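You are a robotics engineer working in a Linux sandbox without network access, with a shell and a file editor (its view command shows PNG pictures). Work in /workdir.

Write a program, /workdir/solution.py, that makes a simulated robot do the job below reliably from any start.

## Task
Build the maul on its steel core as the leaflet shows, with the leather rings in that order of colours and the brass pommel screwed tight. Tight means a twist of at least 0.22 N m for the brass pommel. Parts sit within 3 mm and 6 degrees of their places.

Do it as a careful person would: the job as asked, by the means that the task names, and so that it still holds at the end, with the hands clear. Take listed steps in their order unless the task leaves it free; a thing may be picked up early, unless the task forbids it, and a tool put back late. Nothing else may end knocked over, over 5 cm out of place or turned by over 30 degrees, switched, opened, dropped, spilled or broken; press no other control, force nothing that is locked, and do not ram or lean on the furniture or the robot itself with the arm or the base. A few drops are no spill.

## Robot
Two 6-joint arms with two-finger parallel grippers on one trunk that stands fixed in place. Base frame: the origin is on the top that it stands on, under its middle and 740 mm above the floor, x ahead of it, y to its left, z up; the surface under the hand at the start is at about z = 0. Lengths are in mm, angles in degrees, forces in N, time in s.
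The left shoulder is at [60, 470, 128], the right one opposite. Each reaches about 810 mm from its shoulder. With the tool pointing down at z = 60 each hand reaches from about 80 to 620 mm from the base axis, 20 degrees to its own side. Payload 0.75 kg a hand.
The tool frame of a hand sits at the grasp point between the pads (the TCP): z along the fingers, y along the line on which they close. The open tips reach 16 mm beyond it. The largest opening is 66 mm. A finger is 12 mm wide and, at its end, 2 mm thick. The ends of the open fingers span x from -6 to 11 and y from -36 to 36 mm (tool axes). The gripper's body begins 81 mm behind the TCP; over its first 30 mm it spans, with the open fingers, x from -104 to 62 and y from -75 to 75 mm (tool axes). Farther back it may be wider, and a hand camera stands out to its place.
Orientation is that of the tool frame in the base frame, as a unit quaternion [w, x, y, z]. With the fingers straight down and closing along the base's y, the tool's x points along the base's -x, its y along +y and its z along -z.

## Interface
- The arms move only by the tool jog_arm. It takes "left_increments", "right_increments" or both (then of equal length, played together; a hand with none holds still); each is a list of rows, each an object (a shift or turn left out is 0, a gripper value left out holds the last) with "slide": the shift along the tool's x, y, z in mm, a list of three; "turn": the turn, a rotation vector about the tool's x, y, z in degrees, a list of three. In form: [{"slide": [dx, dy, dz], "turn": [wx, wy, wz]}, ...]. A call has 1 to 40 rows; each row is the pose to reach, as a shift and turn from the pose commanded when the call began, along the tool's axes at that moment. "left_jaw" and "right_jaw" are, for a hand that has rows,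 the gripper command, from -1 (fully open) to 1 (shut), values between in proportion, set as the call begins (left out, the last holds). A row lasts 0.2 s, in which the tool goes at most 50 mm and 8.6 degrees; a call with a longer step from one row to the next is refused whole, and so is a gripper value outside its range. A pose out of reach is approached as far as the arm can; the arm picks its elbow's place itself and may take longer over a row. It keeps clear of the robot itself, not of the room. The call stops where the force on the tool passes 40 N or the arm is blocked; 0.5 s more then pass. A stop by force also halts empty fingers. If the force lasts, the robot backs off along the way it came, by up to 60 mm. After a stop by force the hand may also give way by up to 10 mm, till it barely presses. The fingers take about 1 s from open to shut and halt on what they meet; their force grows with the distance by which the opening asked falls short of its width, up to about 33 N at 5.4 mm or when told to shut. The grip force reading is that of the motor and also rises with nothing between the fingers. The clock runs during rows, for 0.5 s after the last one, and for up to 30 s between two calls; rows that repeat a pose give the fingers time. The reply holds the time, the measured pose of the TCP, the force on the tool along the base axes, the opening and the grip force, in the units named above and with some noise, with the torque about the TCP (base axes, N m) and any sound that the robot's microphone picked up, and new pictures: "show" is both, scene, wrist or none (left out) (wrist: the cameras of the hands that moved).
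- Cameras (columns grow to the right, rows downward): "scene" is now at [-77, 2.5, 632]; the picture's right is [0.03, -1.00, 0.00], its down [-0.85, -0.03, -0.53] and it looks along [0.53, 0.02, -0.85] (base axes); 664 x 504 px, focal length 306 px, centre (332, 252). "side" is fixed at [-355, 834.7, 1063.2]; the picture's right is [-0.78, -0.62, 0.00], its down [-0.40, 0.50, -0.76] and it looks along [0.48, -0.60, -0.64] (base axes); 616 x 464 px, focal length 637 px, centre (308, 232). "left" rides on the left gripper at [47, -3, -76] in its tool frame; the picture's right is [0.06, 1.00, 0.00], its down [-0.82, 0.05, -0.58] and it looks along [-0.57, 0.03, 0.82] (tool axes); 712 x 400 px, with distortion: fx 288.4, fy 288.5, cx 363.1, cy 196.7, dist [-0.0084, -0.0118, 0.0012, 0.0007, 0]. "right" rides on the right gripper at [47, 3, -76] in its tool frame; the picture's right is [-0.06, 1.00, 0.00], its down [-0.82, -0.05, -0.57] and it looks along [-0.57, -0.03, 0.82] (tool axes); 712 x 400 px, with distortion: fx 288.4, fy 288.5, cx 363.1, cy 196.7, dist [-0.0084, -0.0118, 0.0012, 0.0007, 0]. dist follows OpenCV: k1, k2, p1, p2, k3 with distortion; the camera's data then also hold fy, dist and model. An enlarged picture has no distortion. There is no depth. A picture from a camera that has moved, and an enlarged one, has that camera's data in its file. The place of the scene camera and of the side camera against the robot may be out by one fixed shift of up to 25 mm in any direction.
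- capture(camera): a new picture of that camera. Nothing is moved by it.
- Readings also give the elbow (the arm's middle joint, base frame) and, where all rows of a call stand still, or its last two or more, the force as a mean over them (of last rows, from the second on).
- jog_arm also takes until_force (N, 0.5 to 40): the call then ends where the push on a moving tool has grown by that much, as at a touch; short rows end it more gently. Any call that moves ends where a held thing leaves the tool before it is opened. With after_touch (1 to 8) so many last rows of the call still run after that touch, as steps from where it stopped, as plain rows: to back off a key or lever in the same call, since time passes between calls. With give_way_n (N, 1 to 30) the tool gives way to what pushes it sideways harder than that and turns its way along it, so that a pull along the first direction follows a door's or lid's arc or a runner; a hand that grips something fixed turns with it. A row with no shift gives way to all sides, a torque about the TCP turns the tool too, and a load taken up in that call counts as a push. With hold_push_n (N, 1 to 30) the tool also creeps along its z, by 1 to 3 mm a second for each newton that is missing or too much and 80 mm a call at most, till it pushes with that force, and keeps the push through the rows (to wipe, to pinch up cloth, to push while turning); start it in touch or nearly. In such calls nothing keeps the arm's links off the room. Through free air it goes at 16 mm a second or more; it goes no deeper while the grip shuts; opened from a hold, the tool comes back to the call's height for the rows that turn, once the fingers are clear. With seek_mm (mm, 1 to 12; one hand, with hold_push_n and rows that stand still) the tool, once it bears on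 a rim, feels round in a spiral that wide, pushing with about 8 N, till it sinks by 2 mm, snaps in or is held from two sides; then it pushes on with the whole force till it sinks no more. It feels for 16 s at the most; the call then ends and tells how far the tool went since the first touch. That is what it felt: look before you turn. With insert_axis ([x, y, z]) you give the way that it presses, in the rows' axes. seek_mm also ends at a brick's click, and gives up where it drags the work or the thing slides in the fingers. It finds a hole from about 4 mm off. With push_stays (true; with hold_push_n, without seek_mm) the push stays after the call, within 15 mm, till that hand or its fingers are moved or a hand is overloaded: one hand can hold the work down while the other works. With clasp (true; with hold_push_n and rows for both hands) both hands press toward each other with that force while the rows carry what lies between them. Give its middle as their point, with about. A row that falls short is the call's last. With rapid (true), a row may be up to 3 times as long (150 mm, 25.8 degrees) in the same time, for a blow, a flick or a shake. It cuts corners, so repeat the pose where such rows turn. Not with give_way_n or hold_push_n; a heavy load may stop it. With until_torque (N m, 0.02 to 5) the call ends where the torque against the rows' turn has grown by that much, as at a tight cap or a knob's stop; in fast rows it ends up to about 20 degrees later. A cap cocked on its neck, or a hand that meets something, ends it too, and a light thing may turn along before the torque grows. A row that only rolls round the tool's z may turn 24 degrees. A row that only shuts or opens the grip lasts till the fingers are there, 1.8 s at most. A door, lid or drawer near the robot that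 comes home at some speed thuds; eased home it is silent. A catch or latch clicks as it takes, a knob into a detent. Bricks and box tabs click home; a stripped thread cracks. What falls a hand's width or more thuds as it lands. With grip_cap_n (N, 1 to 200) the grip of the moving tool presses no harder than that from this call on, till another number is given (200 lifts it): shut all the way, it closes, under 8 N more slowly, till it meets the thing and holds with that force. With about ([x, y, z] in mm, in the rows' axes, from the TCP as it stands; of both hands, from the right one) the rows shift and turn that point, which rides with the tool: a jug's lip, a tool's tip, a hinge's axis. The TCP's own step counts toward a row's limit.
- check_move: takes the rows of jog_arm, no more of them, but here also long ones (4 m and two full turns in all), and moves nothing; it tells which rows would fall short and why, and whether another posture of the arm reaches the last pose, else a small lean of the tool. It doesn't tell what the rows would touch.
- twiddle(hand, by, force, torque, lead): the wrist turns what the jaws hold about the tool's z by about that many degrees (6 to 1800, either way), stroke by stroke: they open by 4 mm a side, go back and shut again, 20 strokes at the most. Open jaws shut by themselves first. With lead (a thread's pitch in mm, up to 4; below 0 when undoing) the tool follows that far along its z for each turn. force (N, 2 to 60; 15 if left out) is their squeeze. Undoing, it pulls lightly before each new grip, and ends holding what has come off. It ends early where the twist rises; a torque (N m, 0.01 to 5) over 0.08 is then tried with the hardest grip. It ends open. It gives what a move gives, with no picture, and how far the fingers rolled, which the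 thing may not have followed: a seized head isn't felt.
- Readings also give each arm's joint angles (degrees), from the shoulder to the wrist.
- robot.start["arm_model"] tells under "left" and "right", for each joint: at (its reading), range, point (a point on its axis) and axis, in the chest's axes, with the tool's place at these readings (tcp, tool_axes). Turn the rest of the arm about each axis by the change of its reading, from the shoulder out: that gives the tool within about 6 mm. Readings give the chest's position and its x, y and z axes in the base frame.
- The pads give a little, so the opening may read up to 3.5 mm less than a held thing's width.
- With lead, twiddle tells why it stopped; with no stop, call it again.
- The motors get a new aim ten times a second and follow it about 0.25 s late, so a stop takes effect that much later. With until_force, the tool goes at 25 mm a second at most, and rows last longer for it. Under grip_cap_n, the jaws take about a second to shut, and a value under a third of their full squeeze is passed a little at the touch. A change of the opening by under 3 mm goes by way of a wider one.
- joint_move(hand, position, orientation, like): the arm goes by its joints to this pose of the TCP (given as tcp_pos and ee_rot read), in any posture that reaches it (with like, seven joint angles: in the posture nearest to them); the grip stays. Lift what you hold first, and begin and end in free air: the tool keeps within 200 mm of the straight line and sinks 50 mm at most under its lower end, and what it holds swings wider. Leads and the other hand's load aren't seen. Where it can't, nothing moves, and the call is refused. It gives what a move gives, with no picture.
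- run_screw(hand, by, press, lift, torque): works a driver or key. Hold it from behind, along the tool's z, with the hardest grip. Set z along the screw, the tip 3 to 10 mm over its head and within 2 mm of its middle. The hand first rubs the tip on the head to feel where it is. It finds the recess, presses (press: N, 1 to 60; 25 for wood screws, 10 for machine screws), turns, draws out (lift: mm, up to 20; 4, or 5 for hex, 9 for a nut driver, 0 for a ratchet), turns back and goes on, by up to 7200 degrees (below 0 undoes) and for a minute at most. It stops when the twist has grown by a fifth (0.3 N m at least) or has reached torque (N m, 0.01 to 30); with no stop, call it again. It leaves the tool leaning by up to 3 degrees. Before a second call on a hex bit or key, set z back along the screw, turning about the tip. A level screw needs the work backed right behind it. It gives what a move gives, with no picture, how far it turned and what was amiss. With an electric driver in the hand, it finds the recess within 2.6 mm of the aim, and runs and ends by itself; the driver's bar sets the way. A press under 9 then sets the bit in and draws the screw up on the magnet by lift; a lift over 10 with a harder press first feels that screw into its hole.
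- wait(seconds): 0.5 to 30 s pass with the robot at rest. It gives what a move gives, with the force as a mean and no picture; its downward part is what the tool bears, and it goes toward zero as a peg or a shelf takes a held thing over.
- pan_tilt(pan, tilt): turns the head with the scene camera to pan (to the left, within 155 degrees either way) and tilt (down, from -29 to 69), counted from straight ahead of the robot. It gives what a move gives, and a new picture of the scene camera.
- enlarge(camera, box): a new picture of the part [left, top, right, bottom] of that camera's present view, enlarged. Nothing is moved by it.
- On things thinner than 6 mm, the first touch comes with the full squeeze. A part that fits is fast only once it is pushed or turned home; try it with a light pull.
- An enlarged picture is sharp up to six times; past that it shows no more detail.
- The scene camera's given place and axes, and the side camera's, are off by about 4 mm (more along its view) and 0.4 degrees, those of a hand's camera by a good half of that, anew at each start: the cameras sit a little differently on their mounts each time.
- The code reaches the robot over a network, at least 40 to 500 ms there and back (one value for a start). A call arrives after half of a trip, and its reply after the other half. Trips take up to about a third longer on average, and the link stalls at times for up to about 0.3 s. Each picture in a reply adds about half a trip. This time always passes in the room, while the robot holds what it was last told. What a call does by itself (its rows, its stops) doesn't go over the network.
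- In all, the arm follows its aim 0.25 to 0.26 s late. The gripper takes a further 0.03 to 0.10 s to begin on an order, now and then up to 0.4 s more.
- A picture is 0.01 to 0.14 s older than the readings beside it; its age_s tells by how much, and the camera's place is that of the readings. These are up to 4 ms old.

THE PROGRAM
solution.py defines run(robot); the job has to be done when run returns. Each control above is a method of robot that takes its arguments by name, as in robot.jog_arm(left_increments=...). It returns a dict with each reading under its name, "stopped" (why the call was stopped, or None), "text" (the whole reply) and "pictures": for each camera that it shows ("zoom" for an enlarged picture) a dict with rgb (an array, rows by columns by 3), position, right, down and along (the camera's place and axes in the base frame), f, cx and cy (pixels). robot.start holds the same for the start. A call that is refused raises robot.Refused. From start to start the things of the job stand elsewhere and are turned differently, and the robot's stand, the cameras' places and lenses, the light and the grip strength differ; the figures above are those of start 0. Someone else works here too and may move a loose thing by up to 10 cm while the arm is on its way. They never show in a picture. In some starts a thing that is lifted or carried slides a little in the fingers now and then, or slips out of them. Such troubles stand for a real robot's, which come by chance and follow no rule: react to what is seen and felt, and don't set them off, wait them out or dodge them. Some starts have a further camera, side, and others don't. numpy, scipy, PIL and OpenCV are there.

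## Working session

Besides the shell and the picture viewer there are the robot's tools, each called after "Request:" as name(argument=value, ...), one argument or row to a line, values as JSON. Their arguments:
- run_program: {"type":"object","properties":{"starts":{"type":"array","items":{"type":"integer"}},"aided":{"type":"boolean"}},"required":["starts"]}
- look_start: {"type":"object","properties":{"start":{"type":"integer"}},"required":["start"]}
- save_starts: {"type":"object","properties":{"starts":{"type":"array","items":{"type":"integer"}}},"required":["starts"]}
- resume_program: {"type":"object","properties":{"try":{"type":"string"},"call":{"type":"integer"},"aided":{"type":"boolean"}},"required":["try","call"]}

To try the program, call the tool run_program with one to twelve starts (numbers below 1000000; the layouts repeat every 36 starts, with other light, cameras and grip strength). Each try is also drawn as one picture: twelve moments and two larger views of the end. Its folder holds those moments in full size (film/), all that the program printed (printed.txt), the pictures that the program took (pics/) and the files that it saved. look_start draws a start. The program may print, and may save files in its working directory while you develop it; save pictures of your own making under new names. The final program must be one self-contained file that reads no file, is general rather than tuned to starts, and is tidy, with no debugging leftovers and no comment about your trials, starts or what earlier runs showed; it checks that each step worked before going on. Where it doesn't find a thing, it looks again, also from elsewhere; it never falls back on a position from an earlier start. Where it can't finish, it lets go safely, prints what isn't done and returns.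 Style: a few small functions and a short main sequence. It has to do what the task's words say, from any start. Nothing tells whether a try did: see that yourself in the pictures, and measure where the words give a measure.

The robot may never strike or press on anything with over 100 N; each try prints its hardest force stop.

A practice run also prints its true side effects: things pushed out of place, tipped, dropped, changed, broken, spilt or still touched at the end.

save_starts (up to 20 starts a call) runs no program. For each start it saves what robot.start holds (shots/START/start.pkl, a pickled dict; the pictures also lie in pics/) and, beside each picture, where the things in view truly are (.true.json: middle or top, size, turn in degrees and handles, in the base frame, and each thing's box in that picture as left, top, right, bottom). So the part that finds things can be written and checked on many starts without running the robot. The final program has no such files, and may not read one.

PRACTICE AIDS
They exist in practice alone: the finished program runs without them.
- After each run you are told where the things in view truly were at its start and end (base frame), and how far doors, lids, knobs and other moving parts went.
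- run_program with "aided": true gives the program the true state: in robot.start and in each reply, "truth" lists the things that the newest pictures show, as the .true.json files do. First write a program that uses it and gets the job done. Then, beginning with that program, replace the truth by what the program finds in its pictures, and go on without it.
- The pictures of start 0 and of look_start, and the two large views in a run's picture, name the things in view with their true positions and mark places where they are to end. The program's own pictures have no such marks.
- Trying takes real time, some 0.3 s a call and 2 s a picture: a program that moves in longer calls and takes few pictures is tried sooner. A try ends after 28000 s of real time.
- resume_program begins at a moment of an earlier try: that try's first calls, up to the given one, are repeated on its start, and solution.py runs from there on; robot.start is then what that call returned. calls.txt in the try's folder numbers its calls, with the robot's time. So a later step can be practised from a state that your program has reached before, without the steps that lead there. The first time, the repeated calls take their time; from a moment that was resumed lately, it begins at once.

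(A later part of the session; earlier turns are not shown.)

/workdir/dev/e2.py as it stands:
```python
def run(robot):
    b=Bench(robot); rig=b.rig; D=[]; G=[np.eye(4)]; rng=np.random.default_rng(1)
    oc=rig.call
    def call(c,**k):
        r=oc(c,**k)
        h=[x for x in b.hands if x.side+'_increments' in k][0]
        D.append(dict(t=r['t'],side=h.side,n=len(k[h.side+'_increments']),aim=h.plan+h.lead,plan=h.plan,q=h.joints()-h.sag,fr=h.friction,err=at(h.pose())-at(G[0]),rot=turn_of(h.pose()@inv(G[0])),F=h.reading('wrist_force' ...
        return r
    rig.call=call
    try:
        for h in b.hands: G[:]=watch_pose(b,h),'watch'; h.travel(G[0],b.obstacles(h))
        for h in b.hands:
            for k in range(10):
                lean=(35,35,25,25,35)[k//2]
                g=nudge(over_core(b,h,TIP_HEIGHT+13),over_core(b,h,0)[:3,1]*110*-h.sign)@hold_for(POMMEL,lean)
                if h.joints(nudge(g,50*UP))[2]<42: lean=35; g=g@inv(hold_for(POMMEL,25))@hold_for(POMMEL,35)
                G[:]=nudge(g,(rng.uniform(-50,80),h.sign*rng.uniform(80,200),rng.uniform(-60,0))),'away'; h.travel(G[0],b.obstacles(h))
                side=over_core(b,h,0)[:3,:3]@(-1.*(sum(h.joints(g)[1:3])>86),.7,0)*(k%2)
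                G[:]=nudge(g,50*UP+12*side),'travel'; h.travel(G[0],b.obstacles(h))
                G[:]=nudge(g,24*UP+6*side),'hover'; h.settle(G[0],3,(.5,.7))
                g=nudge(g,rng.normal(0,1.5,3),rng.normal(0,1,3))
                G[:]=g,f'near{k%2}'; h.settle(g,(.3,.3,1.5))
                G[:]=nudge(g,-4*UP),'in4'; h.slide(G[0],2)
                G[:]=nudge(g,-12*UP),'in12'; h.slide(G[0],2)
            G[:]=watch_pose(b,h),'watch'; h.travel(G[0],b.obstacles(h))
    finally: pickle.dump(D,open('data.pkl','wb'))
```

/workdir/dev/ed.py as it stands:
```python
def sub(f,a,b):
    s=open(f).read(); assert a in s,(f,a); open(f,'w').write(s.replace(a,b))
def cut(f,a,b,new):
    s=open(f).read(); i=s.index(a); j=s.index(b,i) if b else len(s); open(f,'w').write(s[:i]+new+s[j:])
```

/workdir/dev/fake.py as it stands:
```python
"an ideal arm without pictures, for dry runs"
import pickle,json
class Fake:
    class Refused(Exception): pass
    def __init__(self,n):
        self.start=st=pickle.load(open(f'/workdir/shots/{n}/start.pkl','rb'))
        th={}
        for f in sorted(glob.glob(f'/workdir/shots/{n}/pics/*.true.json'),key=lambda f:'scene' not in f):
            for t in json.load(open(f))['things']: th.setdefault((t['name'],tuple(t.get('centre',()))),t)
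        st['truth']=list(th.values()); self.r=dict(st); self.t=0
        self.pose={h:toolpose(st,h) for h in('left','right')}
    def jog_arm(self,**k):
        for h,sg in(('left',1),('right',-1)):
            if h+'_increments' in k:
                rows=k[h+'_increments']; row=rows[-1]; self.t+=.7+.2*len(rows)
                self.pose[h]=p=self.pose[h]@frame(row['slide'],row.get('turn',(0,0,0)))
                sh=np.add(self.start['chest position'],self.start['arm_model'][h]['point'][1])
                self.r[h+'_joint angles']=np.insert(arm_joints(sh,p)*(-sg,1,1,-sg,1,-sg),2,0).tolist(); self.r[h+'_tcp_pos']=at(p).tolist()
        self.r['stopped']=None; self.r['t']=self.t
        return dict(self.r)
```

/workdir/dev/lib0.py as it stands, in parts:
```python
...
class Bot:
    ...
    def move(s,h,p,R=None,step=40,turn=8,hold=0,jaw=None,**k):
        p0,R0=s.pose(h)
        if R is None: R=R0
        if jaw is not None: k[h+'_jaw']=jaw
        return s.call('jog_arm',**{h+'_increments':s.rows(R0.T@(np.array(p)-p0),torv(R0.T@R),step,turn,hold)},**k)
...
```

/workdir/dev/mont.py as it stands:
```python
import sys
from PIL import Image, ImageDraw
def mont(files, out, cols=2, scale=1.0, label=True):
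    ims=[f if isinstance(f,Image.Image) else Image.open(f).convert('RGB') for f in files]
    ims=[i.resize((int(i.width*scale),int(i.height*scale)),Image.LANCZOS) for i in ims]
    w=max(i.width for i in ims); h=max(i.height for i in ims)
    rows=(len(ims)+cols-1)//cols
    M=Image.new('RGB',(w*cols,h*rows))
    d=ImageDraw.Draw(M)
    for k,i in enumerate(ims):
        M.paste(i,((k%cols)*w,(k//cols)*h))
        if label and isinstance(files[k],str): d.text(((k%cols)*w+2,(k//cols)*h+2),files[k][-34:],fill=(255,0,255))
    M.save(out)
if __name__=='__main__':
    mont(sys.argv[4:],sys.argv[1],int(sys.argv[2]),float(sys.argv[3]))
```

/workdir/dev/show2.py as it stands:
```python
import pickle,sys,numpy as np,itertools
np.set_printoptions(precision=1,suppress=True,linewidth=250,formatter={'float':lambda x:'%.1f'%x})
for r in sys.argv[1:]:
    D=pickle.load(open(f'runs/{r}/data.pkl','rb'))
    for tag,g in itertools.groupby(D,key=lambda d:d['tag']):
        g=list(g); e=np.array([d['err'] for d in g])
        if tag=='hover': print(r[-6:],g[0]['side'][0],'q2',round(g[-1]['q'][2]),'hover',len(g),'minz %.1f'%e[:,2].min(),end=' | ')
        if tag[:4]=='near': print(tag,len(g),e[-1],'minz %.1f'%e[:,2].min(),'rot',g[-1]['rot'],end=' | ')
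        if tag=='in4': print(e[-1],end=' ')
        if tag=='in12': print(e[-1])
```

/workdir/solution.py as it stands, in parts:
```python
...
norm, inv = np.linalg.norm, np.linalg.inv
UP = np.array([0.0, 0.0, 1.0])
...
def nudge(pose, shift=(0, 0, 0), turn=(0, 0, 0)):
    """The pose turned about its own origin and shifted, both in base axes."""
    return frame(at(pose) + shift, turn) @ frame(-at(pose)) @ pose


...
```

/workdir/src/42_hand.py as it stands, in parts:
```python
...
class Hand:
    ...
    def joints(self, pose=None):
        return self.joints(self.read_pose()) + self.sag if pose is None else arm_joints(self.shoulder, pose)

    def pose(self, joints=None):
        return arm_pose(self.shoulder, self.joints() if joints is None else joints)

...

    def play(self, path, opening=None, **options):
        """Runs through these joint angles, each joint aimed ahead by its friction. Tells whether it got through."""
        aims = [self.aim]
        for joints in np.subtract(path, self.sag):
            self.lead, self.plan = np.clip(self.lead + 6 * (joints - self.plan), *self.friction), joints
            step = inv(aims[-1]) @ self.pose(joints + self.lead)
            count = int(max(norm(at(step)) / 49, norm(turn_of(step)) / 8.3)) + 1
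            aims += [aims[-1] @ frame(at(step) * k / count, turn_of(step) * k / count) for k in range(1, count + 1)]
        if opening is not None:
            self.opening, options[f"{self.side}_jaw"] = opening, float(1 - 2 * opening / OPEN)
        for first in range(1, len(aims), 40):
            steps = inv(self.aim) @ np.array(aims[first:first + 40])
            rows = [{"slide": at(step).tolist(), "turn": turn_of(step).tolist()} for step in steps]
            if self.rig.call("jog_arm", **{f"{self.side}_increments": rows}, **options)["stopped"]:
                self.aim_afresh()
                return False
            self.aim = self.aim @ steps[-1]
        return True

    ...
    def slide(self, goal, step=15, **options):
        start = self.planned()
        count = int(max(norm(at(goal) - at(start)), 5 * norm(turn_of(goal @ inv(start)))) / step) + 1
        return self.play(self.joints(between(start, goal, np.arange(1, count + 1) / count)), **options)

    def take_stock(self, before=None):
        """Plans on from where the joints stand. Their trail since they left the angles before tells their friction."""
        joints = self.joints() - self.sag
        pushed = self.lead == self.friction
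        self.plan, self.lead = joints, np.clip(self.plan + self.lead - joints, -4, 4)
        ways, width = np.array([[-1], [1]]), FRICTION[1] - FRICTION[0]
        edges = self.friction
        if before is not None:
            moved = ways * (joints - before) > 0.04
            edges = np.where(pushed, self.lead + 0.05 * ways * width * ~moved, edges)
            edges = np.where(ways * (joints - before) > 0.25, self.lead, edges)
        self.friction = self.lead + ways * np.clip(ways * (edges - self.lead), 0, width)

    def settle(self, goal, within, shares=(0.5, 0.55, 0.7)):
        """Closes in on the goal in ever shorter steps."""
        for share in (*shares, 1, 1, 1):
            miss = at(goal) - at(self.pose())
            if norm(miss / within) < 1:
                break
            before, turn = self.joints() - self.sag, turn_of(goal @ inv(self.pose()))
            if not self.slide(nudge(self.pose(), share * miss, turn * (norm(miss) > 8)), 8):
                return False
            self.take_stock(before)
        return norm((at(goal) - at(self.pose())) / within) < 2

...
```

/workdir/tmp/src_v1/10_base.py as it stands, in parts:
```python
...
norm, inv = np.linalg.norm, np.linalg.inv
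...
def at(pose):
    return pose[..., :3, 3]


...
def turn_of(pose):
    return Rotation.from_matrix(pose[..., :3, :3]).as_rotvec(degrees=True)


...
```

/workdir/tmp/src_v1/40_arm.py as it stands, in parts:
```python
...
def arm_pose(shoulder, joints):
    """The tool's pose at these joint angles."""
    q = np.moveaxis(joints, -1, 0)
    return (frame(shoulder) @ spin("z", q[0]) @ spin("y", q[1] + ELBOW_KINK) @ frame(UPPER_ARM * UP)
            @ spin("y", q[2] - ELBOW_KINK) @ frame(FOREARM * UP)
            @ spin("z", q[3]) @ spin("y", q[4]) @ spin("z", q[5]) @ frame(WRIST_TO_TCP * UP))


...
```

```bash
cd /workdir && python3 dev/show2.py 021_start2 021_start3
```

```text
start2 l q2 53 hover 2 minz -3.4 | near0 4 [0.1 0.1 0.2] minz 0.2 rot [0.0 0.4 -0.1] | [0.1 0.5 0.2] [0.2 0.4 -0.9]
start2 l q2 53 hover 2 minz 2.4 | near1 6 [0.1 -0.4 -2.2] minz -2.2 rot [-0.4 0.0 0.1] | [-1.6 0.1 0.3] [-1.5 -0.1 2.0]
start2 l q2 51 hover 2 minz 1.7 | near0 6 [0.7 0.5 0.3] minz -0.1 rot [-0.1 -0.0 -0.0] | [0.7 -0.1 0.1] [1.2 -0.7 1.5]
start2 l q2 53 hover 3 minz 2.3 | near1 6 [-0.3 0.3 0.7] minz -0.8 rot [-0.4 -0.2 0.1] | [-1.3 0.1 -2.0] [0.3 0.0 0.5]
start2 l q2 53 hover 3 minz -0.2 | near0 6 [-0.4 -0.5 2.1] minz 0.8 rot [-0.7 -0.2 0.3] | [-0.7 0.2 2.7] [0.1 0.2 3.6]
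start2 l q2 52 hover 2 minz 1.2 | near1 6 [-0.7 1.4 -0.8] minz -0.8 rot [-0.1 0.2 0.1] | [0.6 0.4 4.2] [1.7 0.2 5.0]
start2 l q2 51 hover 2 minz 2.4 | near0 6 [-0.4 -0.2 -0.2] minz -0.3 rot [-0.4 0.2 0.1] | [-0.2 -0.7 3.5] [-1.0 -0.3 1.8]
start2 l q2 51 hover 2 minz 1.8 | near1 6 [-0.7 0.0 -1.1] minz -1.1 rot [-0.4 0.4 -0.1] | [1.3 1.4 2.3] [1.2 0.3 2.8]
start2 l q2 51 hover 2 minz 1.0 | near0 6 [-0.0 0.2 2.1] minz -1.5 rot [-0.4 -0.2 -0.1] | [0.8 0.7 3.8] [0.7 0.6 4.9]
start2 l q2 52 hover 2 minz 1.5 | near1 6 [-0.1 0.7 0.6] minz -0.6 rot [0.1 -0.0 -0.4] | [1.7 -0.2 4.3] [0.7 -1.1 3.9]
start2 r q2 79 hover 3 minz 0.8 | near0 6 [-0.4 -0.2 -0.2] minz -2.3 rot [-0.2 0.1 -0.3] | [-0.9 0.2 -2.7] [-1.6 0.8 -1.0]
start2 r q2 80 hover 3 minz 0.8 | near1 6 [-0.1 0.7 -0.3] minz -2.8 rot [-0.2 0.1 0.1] | [-0.6 -0.6 -2.4] [0.1 -1.1 -0.5]
start2 r q2 79 hover 3 minz 0.2 | near0 6 [0.8 -0.1 -1.6] minz -1.6 rot [0.6 -0.4 -0.1] | [-0.3 -0.4 1.2] [0.3 -1.0 0.8]
start2 r q2 80 hover 3 minz 1.9 | near1 6 [-0.3 -0.4 -0.7] minz -2.1 rot [-0.8 0.0 0.1] | [-0.1 0.3 0.4] [-0.3 -0.1 -1.6]
start2 r q2 67 hover 3 minz -0.5 | near0 5 [0.3 -0.1 0.1] minz -0.2 rot [0.3 -0.3 0.2] | [-0.3 -0.8 -0.2] [-0.2 -0.5 2.3]
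start2 r q2 65 hover 3 minz 0.6 | near1 6 [0.4 -0.2 -0.6] minz -0.9 rot [0.0 0.5 -0.3] | [0.2 -0.5 -1.6] [-0.8 -1.1 0.0]
start2 r q2 64 hover 2 minz 2.3 | near0 6 [0.8 0.1 0.4] minz -2.3 rot [0.1 -0.0 -0.4] | [0.1 -0.8 0.5] [-0.1 -0.5 1.2]
start2 r q2 65 hover 3 minz 2.6 | near1 6 [0.0 -0.8 0.2] minz -4.0 rot [-0.7 0.1 -0.2] | [0.0 -0.2 1.4] [0.9 -0.5 0.6]
start2 r q2 78 hover 5 minz -4.4 | near0 6 [0.1 -0.5 -0.8] minz -0.9 rot [0.1 -0.1 -0.1] | [0.6 0.5 1.7] [0.3 1.0 1.0]
start2 r q2 79 hover 2 minz 2.4 | near1 6 [0.9 1.5 -0.8] minz -1.5 rot [-0.6 0.5 -0.4] | [2.0 2.6 -1.0] [0.9 3.1 -1.4]
start3 l q2 58 hover 2 minz 1.5 | near0 6 [-0.7 0.5 0.7] minz -0.8 rot [-0.2 -0.0 0.1] | [-0.0 0.1 1.3] [0.8 0.9 0.2]
start3 l q2 60 hover 3 minz 0.5 | near1 6 [-0.2 0.6 2.7] minz -2.6 rot [-0.1 0.2 -0.2] | [0.1 -0.8 4.1] [-0.0 -0.8 3.0]
start3 l q2 59 hover 2 minz 1.9 | near0 6 [1.3 0.7 -1.0] minz -1.0 rot [-0.1 -0.1 0.3] | [-0.8 -0.3 -0.1] [-0.8 -0.4 1.3]
start3 l q2 61 hover 3 minz 2.0 | near1 4 [0.2 -0.1 -0.4] minz -0.4 rot [-0.0 -0.1 0.1] | [0.0 0.6 0.2] [0.1 0.4 1.4]
start3 l q2 58 hover 2 minz 2.5 | near0 6 [-0.4 0.3 0.3] minz 0.3 rot [-0.3 -0.1 -0.3] | [-0.8 -0.0 2.6] [-0.9 0.0 1.3]
start3 l q2 60 hover 3 minz -0.1 | near1 6 [-0.6 -0.6 -0.7] minz -0.7 rot [-0.2 -0.3 -0.3] | [-0.6 -0.3 0.8] [-0.3 0.2 1.0]
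start3 l q2 59 hover 2 minz 1.4 | near0 4 [-0.1 -0.1 -0.6] minz -0.6 rot [-0.5 0.0 -0.0] | [-0.6 -0.1 3.2] [-0.9 0.2 5.7]
start3 l q2 60 hover 2 minz 2.4 | near1 6 [-0.1 -0.2 1.6] minz -1.1 rot [-0.4 0.0 0.2] | [0.8 0.2 0.4] [0.5 0.7 -2.2]
start3 l q2 60 hover 2 minz 2.1 | near0 6 [0.2 0.3 -1.7] minz -1.9 rot [-0.2 0.3 0.2] | [-0.0 1.2 2.1] [-0.5 0.7 5.3]
start3 l q2 59 hover 2 minz 2.9 | near1 6 [-0.4 -0.2 0.1] minz -0.7 rot [-0.4 0.2 0.2] | [-0.1 0.1 -3.0] [0.1 -0.3 3.8]
start3 r q2 57 hover 2 minz 2.2 | near0 6 [0.1 -1.1 -2.4] minz -2.4 rot [-0.7 0.5 0.0] | [0.5 1.8 -0.2] [0.2 1.1 -0.2]
start3 r q2 57 hover 2 minz 2.0 | near1 6 [-0.4 -0.8 0.8] minz -1.8 rot [0.3 0.3 -0.1] | [0.3 -0.6 3.1] [0.1 -0.3 1.3]
start3 r q2 57 hover 2 minz 2.6 | near0 6 [0.1 -0.2 2.0] minz -1.0 rot [0.0 -0.2 0.1] | [-0.8 0.6 -2.2] [-0.0 0.1 -1.4]
start3 r q2 57 hover 3 minz -0.7 | near1 6 [-1.8 0.6 -1.9] minz -1.9 rot [0.0 -0.3 -0.2] | [0.1 -0.1 -4.3] [-0.1 -0.7 -4.6]
start3 r q2 56 hover 2 minz 2.0 | near0 6 [1.4 -1.4 -1.0] minz -1.2 rot [-0.1 -0.1 0.3] | [2.4 0.1 4.0] [2.3 0.8 6.1]
start3 r q2 57 hover 2 minz 2.7 | near1 6 [-0.4 -0.0 -0.2] minz -0.2 rot [-0.4 0.2 -0.1] | [1.1 -1.3 0.1] [1.1 -0.8 2.7]
start3 r q2 58 hover 3 minz -0.6 | near0 6 [-0.4 0.4 -1.9] minz -3.0 rot [-0.7 0.2 -0.2] | [0.1 2.2 -0.6] [1.2 1.4 0.3]
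start3 r q2 56 hover 2 minz 2.4 | near1 5 [-0.3 -0.1 0.2] minz -0.1 rot [-0.5 -0.0 -0.4] | [-0.1 0.2 2.1] [2.5 -1.9 3.7]
start3 r q2 56 hover 2 minz 2.8 | near0 6 [-0.3 -0.2 1.0] minz 0.0 rot [0.4 0.0 -0.3] | [1.4 -1.5 1.5] [1.4 -1.5 2.1]
start3 r q2 55 hover 2 minz 1.8 | near1 6 [1.2 -0.3 -0.2] minz -0.2 rot [0.4 -0.2 -0.2] | [0.0 -1.0 0.6] [-0.1 -0.6 -0.1]
```

```bash
cd /workdir/dev && cat > t3.py <<'EOF'
exec(open('dv.py').read())
np.set_printoptions(precision=2,suppress=True,linewidth=220)
def jac(sh,q):
    P=arm_pose(sh,q+np.vstack([np.zeros(6),1e-3*np.eye(6)]))
    return np.c_[(at(P[1:])-at(P[0]))/1e-3,turn_of(P[1:]@inv(P[0]))/1e-3].T   # mm/deg, deg/deg
def load(r,side):
    D=[d for d in pickle.load(open(f'../runs/{r}/data.pkl','rb')) if d['side']==side]
    sh=np.array([60,470 if side=='left' else -470,128.])
    for d in D:
        J=d['J']=jac(sh,d['q']); d['tau']=J[:3].T@d['F']*57.3/1000+J[3:].T@d['M']; d['d']=d['aim']-d['q']
    return D
if __name__=='__main__':
  for r in('021_start2','021_start3'):
    for side in('left','right'):
        D=load(r,side); T=np.array([d['tau'] for d in D]); dd=np.array([d['d'] for d in D])
        k=np.array([d['tag'] not in('away','travel','watch') for d in D])[1:]
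        dT,dD=np.diff(T,axis=0)[k],np.diff(dd,axis=0)[k]
        print(r,side,'compliance deg/Nm',(dT*dD).sum(0)/(dT*dT).sum(0),'resid',np.std(dD-dT*(dT*dD).sum(0)/(dT*dT).sum(0),axis=0),'tau range',np.percentile(T,5,axis=0),np.percentile(T,95,axis=0))
  D=load('021_start3','right')
  for i in range(25,64): d=D[i]; print(d['tag'][:5],d['n'],'dq',d['q']-D[i-1]['q'],'d',d['d'],'tau',d['tau'])
EOF
python3 t3.py
```

```text
021_start2 left compliance deg/Nm [-0.08  0.22 -0.08  0.04  0.07 -0.31] resid [0.15 0.77 0.46 0.25 0.35 0.27] tau range [-1.21 -2.67 -6.9  -0.25 -5.54 -0.04] [0.97 3.6  6.71 0.3  5.11 0.05]
021_start2 right compliance deg/Nm [-0.11  0.13 -0.08 -0.18  0.08  0.81] resid [0.12 0.88 0.31 0.24 0.32 0.26] tau range [-0.84 -3.03 -6.4  -0.3  -4.6  -0.06] [1.02 2.89 5.99 0.25 3.63 0.04]
021_start3 left compliance deg/Nm [-0.07  0.21 -0.09  0.03  0.05  0.36] resid [0.1  0.79 0.31 0.2  0.28 0.28] tau range [-1.05 -2.43 -6.52 -0.19 -5.16 -0.06] [0.89 3.28 6.23 0.26 4.59 0.06]
021_start3 right compliance deg/Nm [-0.09  0.21 -0.08  0.22  0.06 -1.08] resid [0.11 0.97 0.35 0.23 0.34 0.25] tau range [-0.92 -3.02 -6.88 -0.23 -5.54 -0.07] [1.36 3.45 6.95 0.22 5.21 0.04]
away 6 dq [-16.11 -11.61  22.82  11.29 -11.31 -20.99] d [ 0.09 -1.83  1.05 -0.27 -1.13  0.43] tau [-0.13  0.25 -4.83 -0.03 -3.01 -0.03]
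trave 7 dq [ 16.41  15.26 -40.48 -10.56  26.33  17.38] d [-0.02  0.21  0.09 -0.04 -0.71  0.3 ] tau [-1.07  3.45  7.12  0.05  5.29 -0.04]
hover 2 dq [-0.1  -0.5   4.07  0.16 -3.09  0.12] d [-0.12 -2.23  1.15 -0.04 -1.28  0.71] tau [ 1.19 -1.71 -6.96 -0.05 -5.64 -0.06]
hover 1 dq [ 0.01 -1.39  3.53 -0.18 -2.83  0.93] d [-0.15 -2.08  0.96 -0.32 -1.24  0.52] tau [ 1.12 -1.78 -6.67 -0.01 -5.09 -0.02]
near0 2 dq [-0.05 -1.43  5.08 -0.67 -4.65  0.86] d [-0.16 -1.84  0.62  0.26 -0.87  0.21] tau [ 0.71 -1.43 -6.62 -0.24 -4.89 -0.05]
near0 1 dq [ 0.01 -0.12  1.53  0.18 -1.2   0.24] d [-0.26 -1.7   0.46  0.61 -0.77 -0.18] tau [ 1.03 -1.12 -6.1  -0.12 -4.48 -0.07]
near0 1 dq [ 0.1  -0.01  0.49  0.17 -0.6   0.18] d [-0.03 -1.86  0.95  0.28 -1.11 -0.1 ] tau [ 0.4  -1.18 -6.01 -0.14 -4.31  0.05]
near0 1 dq [-0.17 -0.01  1.   -0.02 -0.79 -0.36] d [-0.21 -2.08  1.03  0.27 -1.28  0.31] tau [ 1.25 -1.26 -6.52  0.01 -4.67  0.01]
near0 1 dq [ 0.07 -0.03 -0.13 -0.04  0.27  0.07] d [-0.   -1.84  0.1   0.25 -1.14  0.33] tau [-0.56  4.45  3.82  0.05  1.22 -0.04]
near0 1 dq [ 0.03 -0.01 -0.34 -0.05  0.14 -0.09] d [-0.   -0.94  0.2   0.29 -1.16  0.43] tau [-0.53  3.06  4.38  0.19  2.49  0.04]
in4 4 dq [-0.15 -0.04  1.58  0.74 -1.54  0.14] d [-0.03 -1.    0.59 -0.21 -0.74  0.61] tau [ 0.51 -2.02 -5.17 -0.18 -3.18 -0.02]
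in12 5 dq [ 0.04 -0.03  1.4  -0.53 -1.16  0.66] d [-0.06 -1.75  0.89 -0.03 -1.14  0.24] tau [ 0.64 -0.97 -5.79 -0.14 -4.04  0.  ]
away 6 dq [-10.15 -28.25  39.51   6.15 -12.26 -11.68] d [-0.01 -1.06  0.52 -0.06 -0.67  0.33] tau [ 0.48 -0.   -4.48  0.02 -2.52 -0.04]
trave 8 dq [ 11.62  32.34 -58.52  -6.69  27.89  10.04] d [-0.28  0.36 -0.27  0.29 -0.34  0.09] tau [-1.3   2.89  6.54  0.    5.03 -0.02]
hover 2 dq [-0.14 -0.6   4.18  0.01 -2.98  0.69] d [-0.63 -2.06  0.78  0.59 -0.97 -0.18] tau [ 1.43 -1.66 -6.83  0.13 -5.6   0.01]
hover 1 dq [-0.71 -1.24  3.09  0.31 -2.25 -0.13] d [-0.46 -2.13  1.16  0.56 -1.45 -0.29] tau [ 0.87 -1.81 -6.77 -0.11 -5.25  0.04]
hover 1 dq [-0.12 -0.03  0.85  0.02 -0.72 -0.04] d [-0.34 -2.33  1.36  0.2  -1.55 -0.1 ] tau [ 0.96 -1.57 -6.82 -0.13 -5.32  0.02]
near1 3 dq [-0.82  0.46  0.87  2.04  0.38 -4.19] d [-0.29  0.23  0.31  0.44 -0.74 -0.13] tau [0.05 1.22 3.82 0.13 2.7  0.02]
near1 1 dq [-0.22  0.13  0.52  0.18 -1.07 -0.14] d [-0.14  0.22  1.   -0.13 -1.46  0.32] tau [ 0.32 -3.39 -3.17 -0.07 -1.16 -0.  ]
near1 1 dq [-0.12  0.06  1.32 -0.16 -1.27  0.2 ] d [ 0.05  0.32  0.66 -0.29 -0.89  0.5 ] tau [ 0.02 -2.66 -2.37 -0.08 -0.77 -0.02]
near1 1 dq [ 0.14 -0.02  0.33 -0.56 -0.22  0.54] d [ 0.08 -1.16  1.18  0.15 -1.29  0.22] tau [ 0.07  0.   -1.17 -0.02 -1.07 -0.02]
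near1 1 dq [ 0.37 -0.04  0.43 -0.49 -0.29  0.38] d [-0.1  -1.72  1.19  0.5  -1.28  0.1 ] tau [-0.18 -0.95 -4.25 -0.18 -3.15  0.01]
near1 1 dq [ 0.04 -0.04  0.23  0.28 -0.09  0.04] d [-0.21 -1.83  0.86  0.3  -1.09 -0.05] tau [ 0.66 -1.08 -5.22 -0.13 -3.95 -0.03]
in4 2 dq [-0.5   0.08  0.94  0.92 -0.73 -0.84] d [-0.1  -1.78  0.57 -0.07 -0.84  0.17] tau [ 0.71 -0.63 -5.03 -0.04 -3.91  0.02]
in12 4 dq [ 0.   -0.32  2.09 -0.12 -1.77  0.04] d [-0.1  -1.77  0.32 -0.04 -0.7   0.38] tau [ 0.48 -1.26 -6.59 -0.07 -4.82 -0.02]
away 5 dq [  0.76 -23.5   37.75  -4.03 -16.24   7.26] d [ 0.02 -1.38  0.88 -0.24 -1.22  0.63] tau [ 0.55  0.12 -4.6  -0.06 -2.7   0.02]
trave 6 dq [ -0.11  24.51 -51.36   2.61  26.84  -5.12] d [-0.13  0.41 -0.39  0.16 -0.53  0.21] tau [-0.06  3.02  6.78  0.26  5.11  0.04]
hover 2 dq [-0.02 -0.35  3.77 -0.38 -3.13  0.87] d [-0.03 -2.27  1.3  -0.02 -1.35  0.27] tau [ 0.49 -2.4  -7.45 -0.2  -5.76 -0.01]
hover 1 dq [ 0.21 -0.88  2.3  -0.31 -1.42  0.63] d [-0.03 -2.11  1.02  0.16 -1.22 -0.05] tau [ 0.37 -1.51 -6.65 -0.17 -5.24 -0.01]
near0 2 dq [ 0.02 -1.93  5.99 -0.02 -5.36 -0.07] d [-0.25 -2.    0.93  0.21 -1.23  0.05] tau [ 1.23 -1.4  -6.56  0.08 -4.86  0.04]
near0 1 dq [-0.04 -0.31  1.79  0.04 -1.49  0.13] d [-0.25 -1.94  0.95 -0.03 -1.29  0.39] tau [ 0.97 -0.86 -6.07  0.03 -4.55  0.02]
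near0 1 dq [ 0.   -0.06  1.1  -0.1  -1.04  0.11] d [-0.3  -1.96  0.88  0.   -1.19  0.39] tau [ 0.71 -1.11 -6.32 -0.09 -4.57 -0.  ]
near0 1 dq [-0.01 -0.07  0.34 -0.   -0.37  0.  ] d [-0.37 -1.95  0.92  0.13 -1.15  0.23] tau [ 0.89 -1.3  -6.34 -0.01 -4.49  0.02]
near0 1 dq [-0.04  0.02  0.21 -0.03 -0.03  0.04] d [-0.42 -2.04  0.89  0.29 -1.26 -0.06] tau [ 0.79 -1.14 -6.53 -0.09 -4.7   0.01]
near0 1 dq [-0.22 -0.22  0.34  0.06 -0.23 -0.19] d [-0.24 -1.37 -0.32  0.29 -0.36  0.05] tau [ 0.41  3.39  2.37  0.23  0.43 -0.02]
in4 2 dq [ 0.02  0.09 -0.13 -0.28 -0.44  0.74] d [ 0.06 -0.35  0.15  0.   -0.86  0.31] tau [-0.7   0.45  0.55 -0.09  0.44  0.03]
in12 5 dq [ 0.1   0.    1.16 -0.32 -1.18  0.27] d [-0.03 -1.1   0.69  0.17 -1.25  0.34] tau [ 0.25 -1.6  -5.3  -0.13 -3.44  0.05]
away 6 dq [-15.87 -22.4   28.02  11.09  -6.12 -18.98] d [-0.15 -1.74  1.36  0.21 -1.36  0.17] tau [ 0.17 -0.54 -5.48  0.05 -3.18 -0.04]
trave 7 dq [ 16.87  26.93 -46.56 -10.59  21.53  17.1 ] d [ 0.07  0.06  0.49  0.12 -0.82  0.73] tau [-1.05  3.76  7.12  0.15  5.21  0.01]
```

```bash
cd /workdir && python3 - <<'EOF'
exec(open('/workdir/dev/ed.py').read())
f='src/42_hand.py'
sub(f,'    def take_stock','''    def shove(self, shift, step=8):
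        """Shifts the aim without turning it at all, which is the most exact way to make a short move."""
        count = int(norm(shift) / step) + 1
        aims = nudge(self.aim, np.outer(np.arange(1, count + 1) / count, shift))
        return self.play(self.joints(aims) - self.lead + self.sag, ahead=0)

    def take_stock''')
sub(f,'def play(self, path, opening=None, **options)','def play(self, path, opening=None, ahead=6, **options)')
sub(f,'self.lead + 6 * (joints','self.lead + ahead * (joints')
sub(f,'''            before, turn = self.joints() - self.sag, turn_of(goal @ inv(self.pose()))
            if not self.slide(nudge(self.pose(), share * miss, turn * (norm(miss) > 8)), 8):
''','''            before = self.joints() - self.sag
            if not (self.slide(nudge(goal, (share - 1) * miss), 8) if norm(miss) > 15 else self.shove(share * miss)):
''')
sub('dev/e2.py',"'in4'; h.slide(G[0],2)","'in4'; h.shove(-4*UP,2)")
sub('dev/e2.py',"'in12'; h.slide(G[0],2)","'in12'; h.shove(-8*UP,2)")
EOF
cat src/*.py dev/aid.py dev/e2.py > solution.py; cd dev; python3 - <<'EOF'
exec(open('dv.py').read()); exec(open('fake.py').read()); exec(open('aid.py').read()); exec(open('e2.py').read())
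import os; os.chdir('/workdir/tmp')
for n in 2,:
    r=Fake(n); run(r); print(r.t, min(d['q'][2] for d in pickle.load(open('data.pkl','rb'))))
EOF
```

```text
290.20000000000005 42.97573910863295
```

Request:
run_program(
  starts=[2,3],
  aided=true,
)

```text
start 2: the program ran to its end; ended at 365 s after 248 calls; force stops 0; side effects: none; picture: runs/022_start2/film.png
truly, at the start (base frame, mm): maul head middle [333.0, 216.0, 47.0], turned 139.0 degrees; brass guard middle [171.0, -137.0, 7.0], turned -177.0 degrees; leather grip ring middle [156.0, -64.0, 9.0], turned -45.0 degrees; leather grip ring middle [429.0, 238.0, 16.0], turned 90.0 degrees; leather grip ring middle [339.0, 28.0, 21.0], turned -117.0 degrees; leather grip ring middle [401.0, 118.0, 21.0], turned 137.0 degrees; leather grip ring middle [230.0, 65.0, 21.0], turned 151.0 degrees; leather grip ring middle [168.0, 21.0, 9.0], turned 74.0 degrees; ferrule middle [424.0, 32.0, 15.0], turned -2.0 degrees; brass pommel middle [237.0, -367.0, 11.0], turned 54.0 degrees; maul core middle [310.0, -45.0, 122.0], turned -90.0 degrees; maul kit board middle [310.0, -45.0, 12.0], turned -90.0 degrees; leaflet middle [564.0, 273.0, 133.0], turned -90.0 degrees; polishing cloth middle [305.0, 433.0, 15.0], its own corners [[346.0, 379.0, 1.0], [384.0, 504.0, 1.0], [378.0, 505.0, 1.0], [205.0, 461.0, 1.0]], 36% lying open
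truly, at the end (base frame, mm): maul head middle [333.0, 216.0, 47.0], turned 139.0 degrees; brass guard middle [171.0, -137.0, 7.0], turned -177.0 degrees; leather grip ring middle [156.0, -64.0, 9.0], turned -45.0 degrees; leather grip ring middle [429.0, 238.0, 16.0], turned 90.0 degrees; leather grip ring middle [339.0, 28.0, 21.0], turned -117.0 degrees; leather grip ring middle [401.0, 118.0, 21.0], turned 137.0 degrees; leather grip ring middle [230.0, 65.0, 21.0], turned 151.0 degrees; leather grip ring middle [168.0, 21.0, 9.0], turned 74.0 degrees; ferrule middle [424.0, 32.0, 15.0], turned -2.0 degrees; brass pommel middle [237.0, -367.0, 11.0], turned 54.0 degrees; maul core middle [310.0, -45.0, 122.0], turned -90.0 degrees; polishing cloth middle [305.0, 433.0, 15.0], its own corners [[346.0, 379.0, 1.0], [384.0, 504.0, 1.0], [378.0, 505.0, 1.0], [205.0, 461.0, 1.0]], 36% lying open; polishing cloth middle [331.0, -549.0, 15.0], its own corners [[406.0, -544.0, 1.0], [331.0, -500.0, 8.0], [192.0, -494.0, 1.0], [358.0, -623.0, 1.0]], 32% lying open; leaflet middle [564.0, 273.0, 133.0], turned -90.0 degrees; maul kit board middle [310.0, -45.0, 12.0], turned -90.0 degrees

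start 3: the program ran to its end; ended at 308 s after 246 calls; force stops 0; side effects: none; picture: runs/022_start3/film.png
truly, at the start (base frame, mm): maul head middle [345.0, 162.0, 47.0], turned 45.0 degrees; brass guard middle [254.0, -188.0, 19.0], turned 121.0 degrees; leather grip ring middle [228.0, -259.0, 9.0], turned -119.0 degrees; leather grip ring middle [492.0, 27.0, 9.0], turned -17.0 degrees; leather grip ring middle [281.0, -29.0, 21.0], turned 68.0 degrees; leather grip ring middle [428.0, 97.0, 21.0], turned -132.0 degrees; leather grip ring middle [507.0, -119.0, 9.0], turned 115.0 degrees; leather grip ring middle [298.0, 89.0, 21.0], turned 147.0 degrees; ferrule middle [283.0, 253.0, 17.0], turned -126.0 degrees; brass pommel middle [215.0, -59.0, 11.0], turned 9.0 degrees; maul core middle [360.0, 5.0, 122.0], turned -90.0 degrees; maul kit board middle [360.0, 5.0, 12.0], turned -90.0 degrees; leaflet middle [612.0, 288.0, 133.0], turned -92.0 degrees; polishing cloth middle [354.0, 483.0, 15.0], its own corners [[396.0, 429.0, 1.0], [434.0, 554.0, 1.0], [428.0, 555.0, 1.0], [255.0, 512.0, 1.0]], 36% lying open
truly, at the end (base frame, mm): maul head middle [345.0, 162.0, 47.0], turned 45.0 degrees; brass guard middle [254.0, -188.0, 19.0], turned 121.0 degrees; leather grip ring middle [228.0, -259.0, 9.0], turned -119.0 degrees; leather grip ring middle [492.0, 27.0, 9.0], turned -17.0 degrees; leather grip ring middle [281.0, -29.0, 21.0], turned 68.0 degrees; leather grip ring middle [428.0, 97.0, 21.0], turned -132.0 degrees; leather grip ring middle [507.0, -119.0, 9.0], turned 115.0 degrees; leather grip ring middle [298.0, 89.0, 21.0], turned 147.0 degrees; ferrule middle [283.0, 253.0, 17.0], turned -126.0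 degrees; brass pommel middle [215.0, -59.0, 11.0], turned 9.0 degrees; polishing cloth middle [354.0, 483.0, 15.0], its own corners [[396.0, 429.0, 1.0], [434.0, 554.0, 1.0], [428.0, 555.0, 1.0], [255.0, 512.0, 1.0]], 36% lying open; maul core middle [360.0, 5.0, 122.0], turned -90.0 degrees; leaflet middle [612.0, 288.0, 133.0], turned -92.0 degrees; polishing cloth middle [381.0, -499.0, 15.0], its own corners [[456.0, -494.0, 1.0], [381.0, -450.0, 8.0], [242.0, -444.0, 1.0], [408.0, -573.0, 1.0]], 32% lying open; maul kit board middle [360.0, 5.0, 12.0], turned -90.0 degrees
```

```bash
cd /workdir && python3 dev/show2.py 022_start2 022_start3
```

```text
start2 l q2 50 hover 2 minz -2.7 | near0 6 [0.5 1.0 0.4] minz 0.1 rot [-0.1 0.1 0.0] | [1.0 -0.1 4.4] [1.2 0.0 2.3]
start2 l q2 51 hover 2 minz 0.1 | near1 6 [-0.5 -0.2 -0.6] minz -0.8 rot [-0.1 -0.1 0.5] | [-0.7 0.4 0.2] [-1.0 1.1 2.2]
start2 l q2 51 hover 2 minz 1.9 | near0 6 [0.9 0.7 0.1] minz -0.3 rot [-0.2 -0.1 -0.1] | [0.9 0.2 1.9] [1.1 0.6 0.9]
start2 l q2 52 hover 3 minz -0.6 | near1 6 [-0.5 -0.1 2.1] minz 1.0 rot [-0.8 0.2 0.0] | [-0.7 -0.1 1.0] [-0.9 -0.3 -0.4]
start2 l q2 51 hover 2 minz 1.6 | near0 6 [1.1 0.3 -0.5] minz -0.5 rot [-0.2 -0.2 -0.0] | [0.8 0.6 -0.5] [0.8 0.5 -1.7]
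start2 l q2 53 hover 3 minz -0.5 | near1 6 [-0.5 0.7 0.8] minz 0.1 rot [0.0 0.0 -0.4] | [-0.4 -0.4 2.3] [0.0 -0.4 0.6]
start2 l q2 51 hover 2 minz 2.4 | near0 4 [-0.2 0.1 0.6] minz 0.6 rot [-0.2 0.3 -0.2] | [0.6 0.8 0.9] [0.7 1.9 1.5]
start2 l q2 51 hover 2 minz 1.7 | near1 6 [-0.5 0.2 -1.8] minz -1.8 rot [-0.5 -0.2 -0.1] | [-0.5 0.1 2.7] [-0.8 -0.6 1.7]
start2 l q2 52 hover 2 minz 1.3 | near0 6 [0.7 0.5 -1.3] minz -1.3 rot [-0.2 0.1 -0.1] | [0.8 0.6 2.7] [1.0 0.2 3.7]
start2 l q2 51 hover 2 minz 1.4 | near1 6 [-0.8 0.6 0.6] minz 0.3 rot [0.0 -0.3 0.0] | [-0.8 -0.8 3.0] [-0.9 -1.3 3.4]
start2 r q2 78 hover 2 minz 2.7 | near0 3 [-0.0 0.0 1.3] minz 1.3 rot [-0.3 -0.0 0.1] | [-0.1 1.3 1.9] [-0.5 1.7 0.1]
start2 r q2 80 hover 3 minz 2.2 | near1 6 [-0.3 0.1 1.7] minz 1.2 rot [0.7 -0.1 0.1] | [-0.7 -0.1 2.0] [-1.0 0.4 3.3]
start2 r q2 78 hover 3 minz -1.7 | near0 6 [-0.1 -0.9 -0.7] minz -0.7 rot [0.4 -0.0 0.0] | [0.0 0.2 2.7] [-1.1 -0.9 0.2]
start2 r q2 80 hover 3 minz 1.1 | near1 6 [0.9 0.1 -2.0] minz -2.0 rot [0.4 0.3 -0.1] | [0.7 -0.6 -2.3] [0.7 -0.6 -1.4]
start2 r q2 65 hover 3 minz -0.4 | near0 6 [0.4 -0.2 0.7] minz 0.7 rot [0.5 -0.3 -0.3] | [0.4 0.1 1.4] [0.5 0.2 0.5]
start2 r q2 64 hover 2 minz 2.3 | near1 6 [0.1 -0.6 -0.1] minz -0.1 rot [0.1 0.1 0.2] | [-0.4 -0.4 -0.6] [-0.8 -0.5 -0.0]
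start2 r q2 66 hover 4 minz 2.5 | near0 6 [-0.3 -0.9 1.1] minz -2.5 rot [-0.4 0.3 -0.3] | [-0.0 -0.0 4.2] [-0.1 0.0 1.7]
start2 r q2 64 hover 2 minz 2.4 | near1 6 [0.4 -0.2 -0.3] minz -0.4 rot [0.2 -0.1 -0.2] | [0.7 -0.3 -0.7] [0.7 -1.4 -0.8]
start2 r q2 77 hover 2 minz 1.9 | near0 6 [-0.0 -0.3 0.4] minz 0.4 rot [0.7 -0.1 -0.2] | [0.3 -1.0 0.8] [0.5 -0.5 3.5]
start2 r q2 80 hover 3 minz 1.4 | near1 6 [0.2 0.4 -1.6] minz -1.6 rot [0.4 0.2 -0.2] | [-0.0 -0.6 -1.3] [0.3 -0.3 0.2]
start3 l q2 59 hover 2 minz 1.2 | near0 6 [0.1 0.6 0.6] minz 0.4 rot [-0.2 0.1 -0.1] | [-0.0 -0.2 3.0] [-0.1 0.2 1.4]
start3 l q2 60 hover 2 minz 1.5 | near1 6 [-0.9 0.8 -2.4] minz -2.4 rot [0.3 0.1 0.1] | [-0.7 0.0 1.8] [-0.4 -0.4 1.3]
start3 l q2 59 hover 2 minz 2.7 | near0 6 [0.2 0.4 -0.2] minz -0.2 rot [-0.3 -0.0 -0.6] | [0.2 0.7 -1.9] [0.4 1.2 -2.3]
start3 l q2 60 hover 3 minz -0.6 | near1 6 [0.3 0.3 0.1] minz -0.3 rot [-0.1 -0.2 0.0] | [-0.4 0.1 1.8] [-1.0 1.5 0.5]
start3 l q2 59 hover 2 minz 1.9 | near0 6 [0.1 0.3 -1.0] minz -1.0 rot [-0.6 -0.1 -0.0] | [0.2 -0.1 -1.0] [-0.0 0.2 -2.2]
start3 l q2 60 hover 2 minz 1.9 | near1 6 [-0.7 -0.7 0.6] minz 0.6 rot [-0.6 -0.1 -0.2] | [-0.7 -0.8 0.6] [-1.0 -0.3 -1.8]
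start3 l q2 60 hover 3 minz -0.2 | near0 6 [-0.3 0.2 -0.8] minz -0.8 rot [-0.2 -0.3 0.2] | [-0.2 0.2 -0.3] [-0.2 0.5 -2.2]
start3 l q2 59 hover 2 minz 1.3 | near1 6 [-0.5 0.6 -0.8] minz -1.0 rot [0.0 -0.3 0.2] | [-0.4 -0.0 2.6] [-0.5 0.3 1.5]
start3 l q2 60 hover 3 minz 0.5 | near0 6 [0.9 1.3 0.3] minz 0.1 rot [0.3 0.2 0.1] | [1.0 0.5 1.9] [1.2 0.6 2.8]
start3 l q2 60 hover 3 minz 0.2 | near1 4 [-0.1 -0.1 -0.0] minz -0.0 rot [-0.4 -0.1 0.1] | [-0.4 0.4 -1.4] [-1.3 -0.4 -1.3]
start3 r q2 55 hover 2 minz 2.1 | near0 6 [-0.1 0.5 -2.1] minz -2.1 rot [-0.5 0.1 0.1] | [-0.3 -0.1 -1.4] [-0.4 0.3 -5.3]
start3 r q2 57 hover 3 minz -0.2 | near1 6 [0.3 -0.8 -0.2] minz -0.4 rot [0.4 0.6 -0.3] | [0.5 -0.3 2.3] [0.3 -0.2 -0.3]
start3 r q2 57 hover 3 minz 0.5 | near0 6 [-1.3 -0.5 0.7] minz 0.3 rot [0.0 -0.0 -0.0] | [-1.4 0.6 2.8] [-1.5 0.7 1.5]
start3 r q2 55 hover 2 minz 2.2 | near1 6 [0.2 -1.2 5.0] minz -3.6 rot [-0.3 0.1 -0.1] | [0.8 -0.2 9.7] [0.7 0.4 7.0]
start3 r q2 57 hover 3 minz -0.3 | near0 6 [-1.1 -0.1 -0.1] minz -0.5 rot [0.2 -0.0 -0.2] | [-1.2 0.1 2.7] [-0.6 -0.4 -0.5]
start3 r q2 55 hover 2 minz 1.8 | near1 4 [-0.0 -0.1 -0.1] minz -0.1 rot [0.0 -0.2 -0.0] | [-0.3 -0.1 -0.2] [-0.8 -0.6 -0.7]
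start3 r q2 56 hover 2 minz 2.7 | near0 6 [0.7 -0.3 -1.5] minz -1.5 rot [-0.4 -0.0 -0.5] | [0.5 -0.1 -3.3] [0.6 0.2 -4.4]
start3 r q2 56 hover 3 minz 0.8 | near1 6 [-0.6 0.1 -0.6] minz -0.6 rot [0.3 -0.4 0.1] | [-0.1 -0.1 -1.4] [-0.1 -0.2 -1.8]
start3 r q2 57 hover 3 minz 0.7 | near0 6 [-0.0 -0.6 -0.2] minz -0.4 rot [0.0 0.1 0.1] | [0.1 -0.2 1.3] [-0.1 -0.1 0.4]
start3 r q2 55 hover 2 minz 2.7 | near1 3 [-0.0 0.0 1.0] minz 1.0 rot [-0.3 0.1 -0.1] | [1.4 -0.2 -0.3] [1.2 -0.2 -4.0]
```

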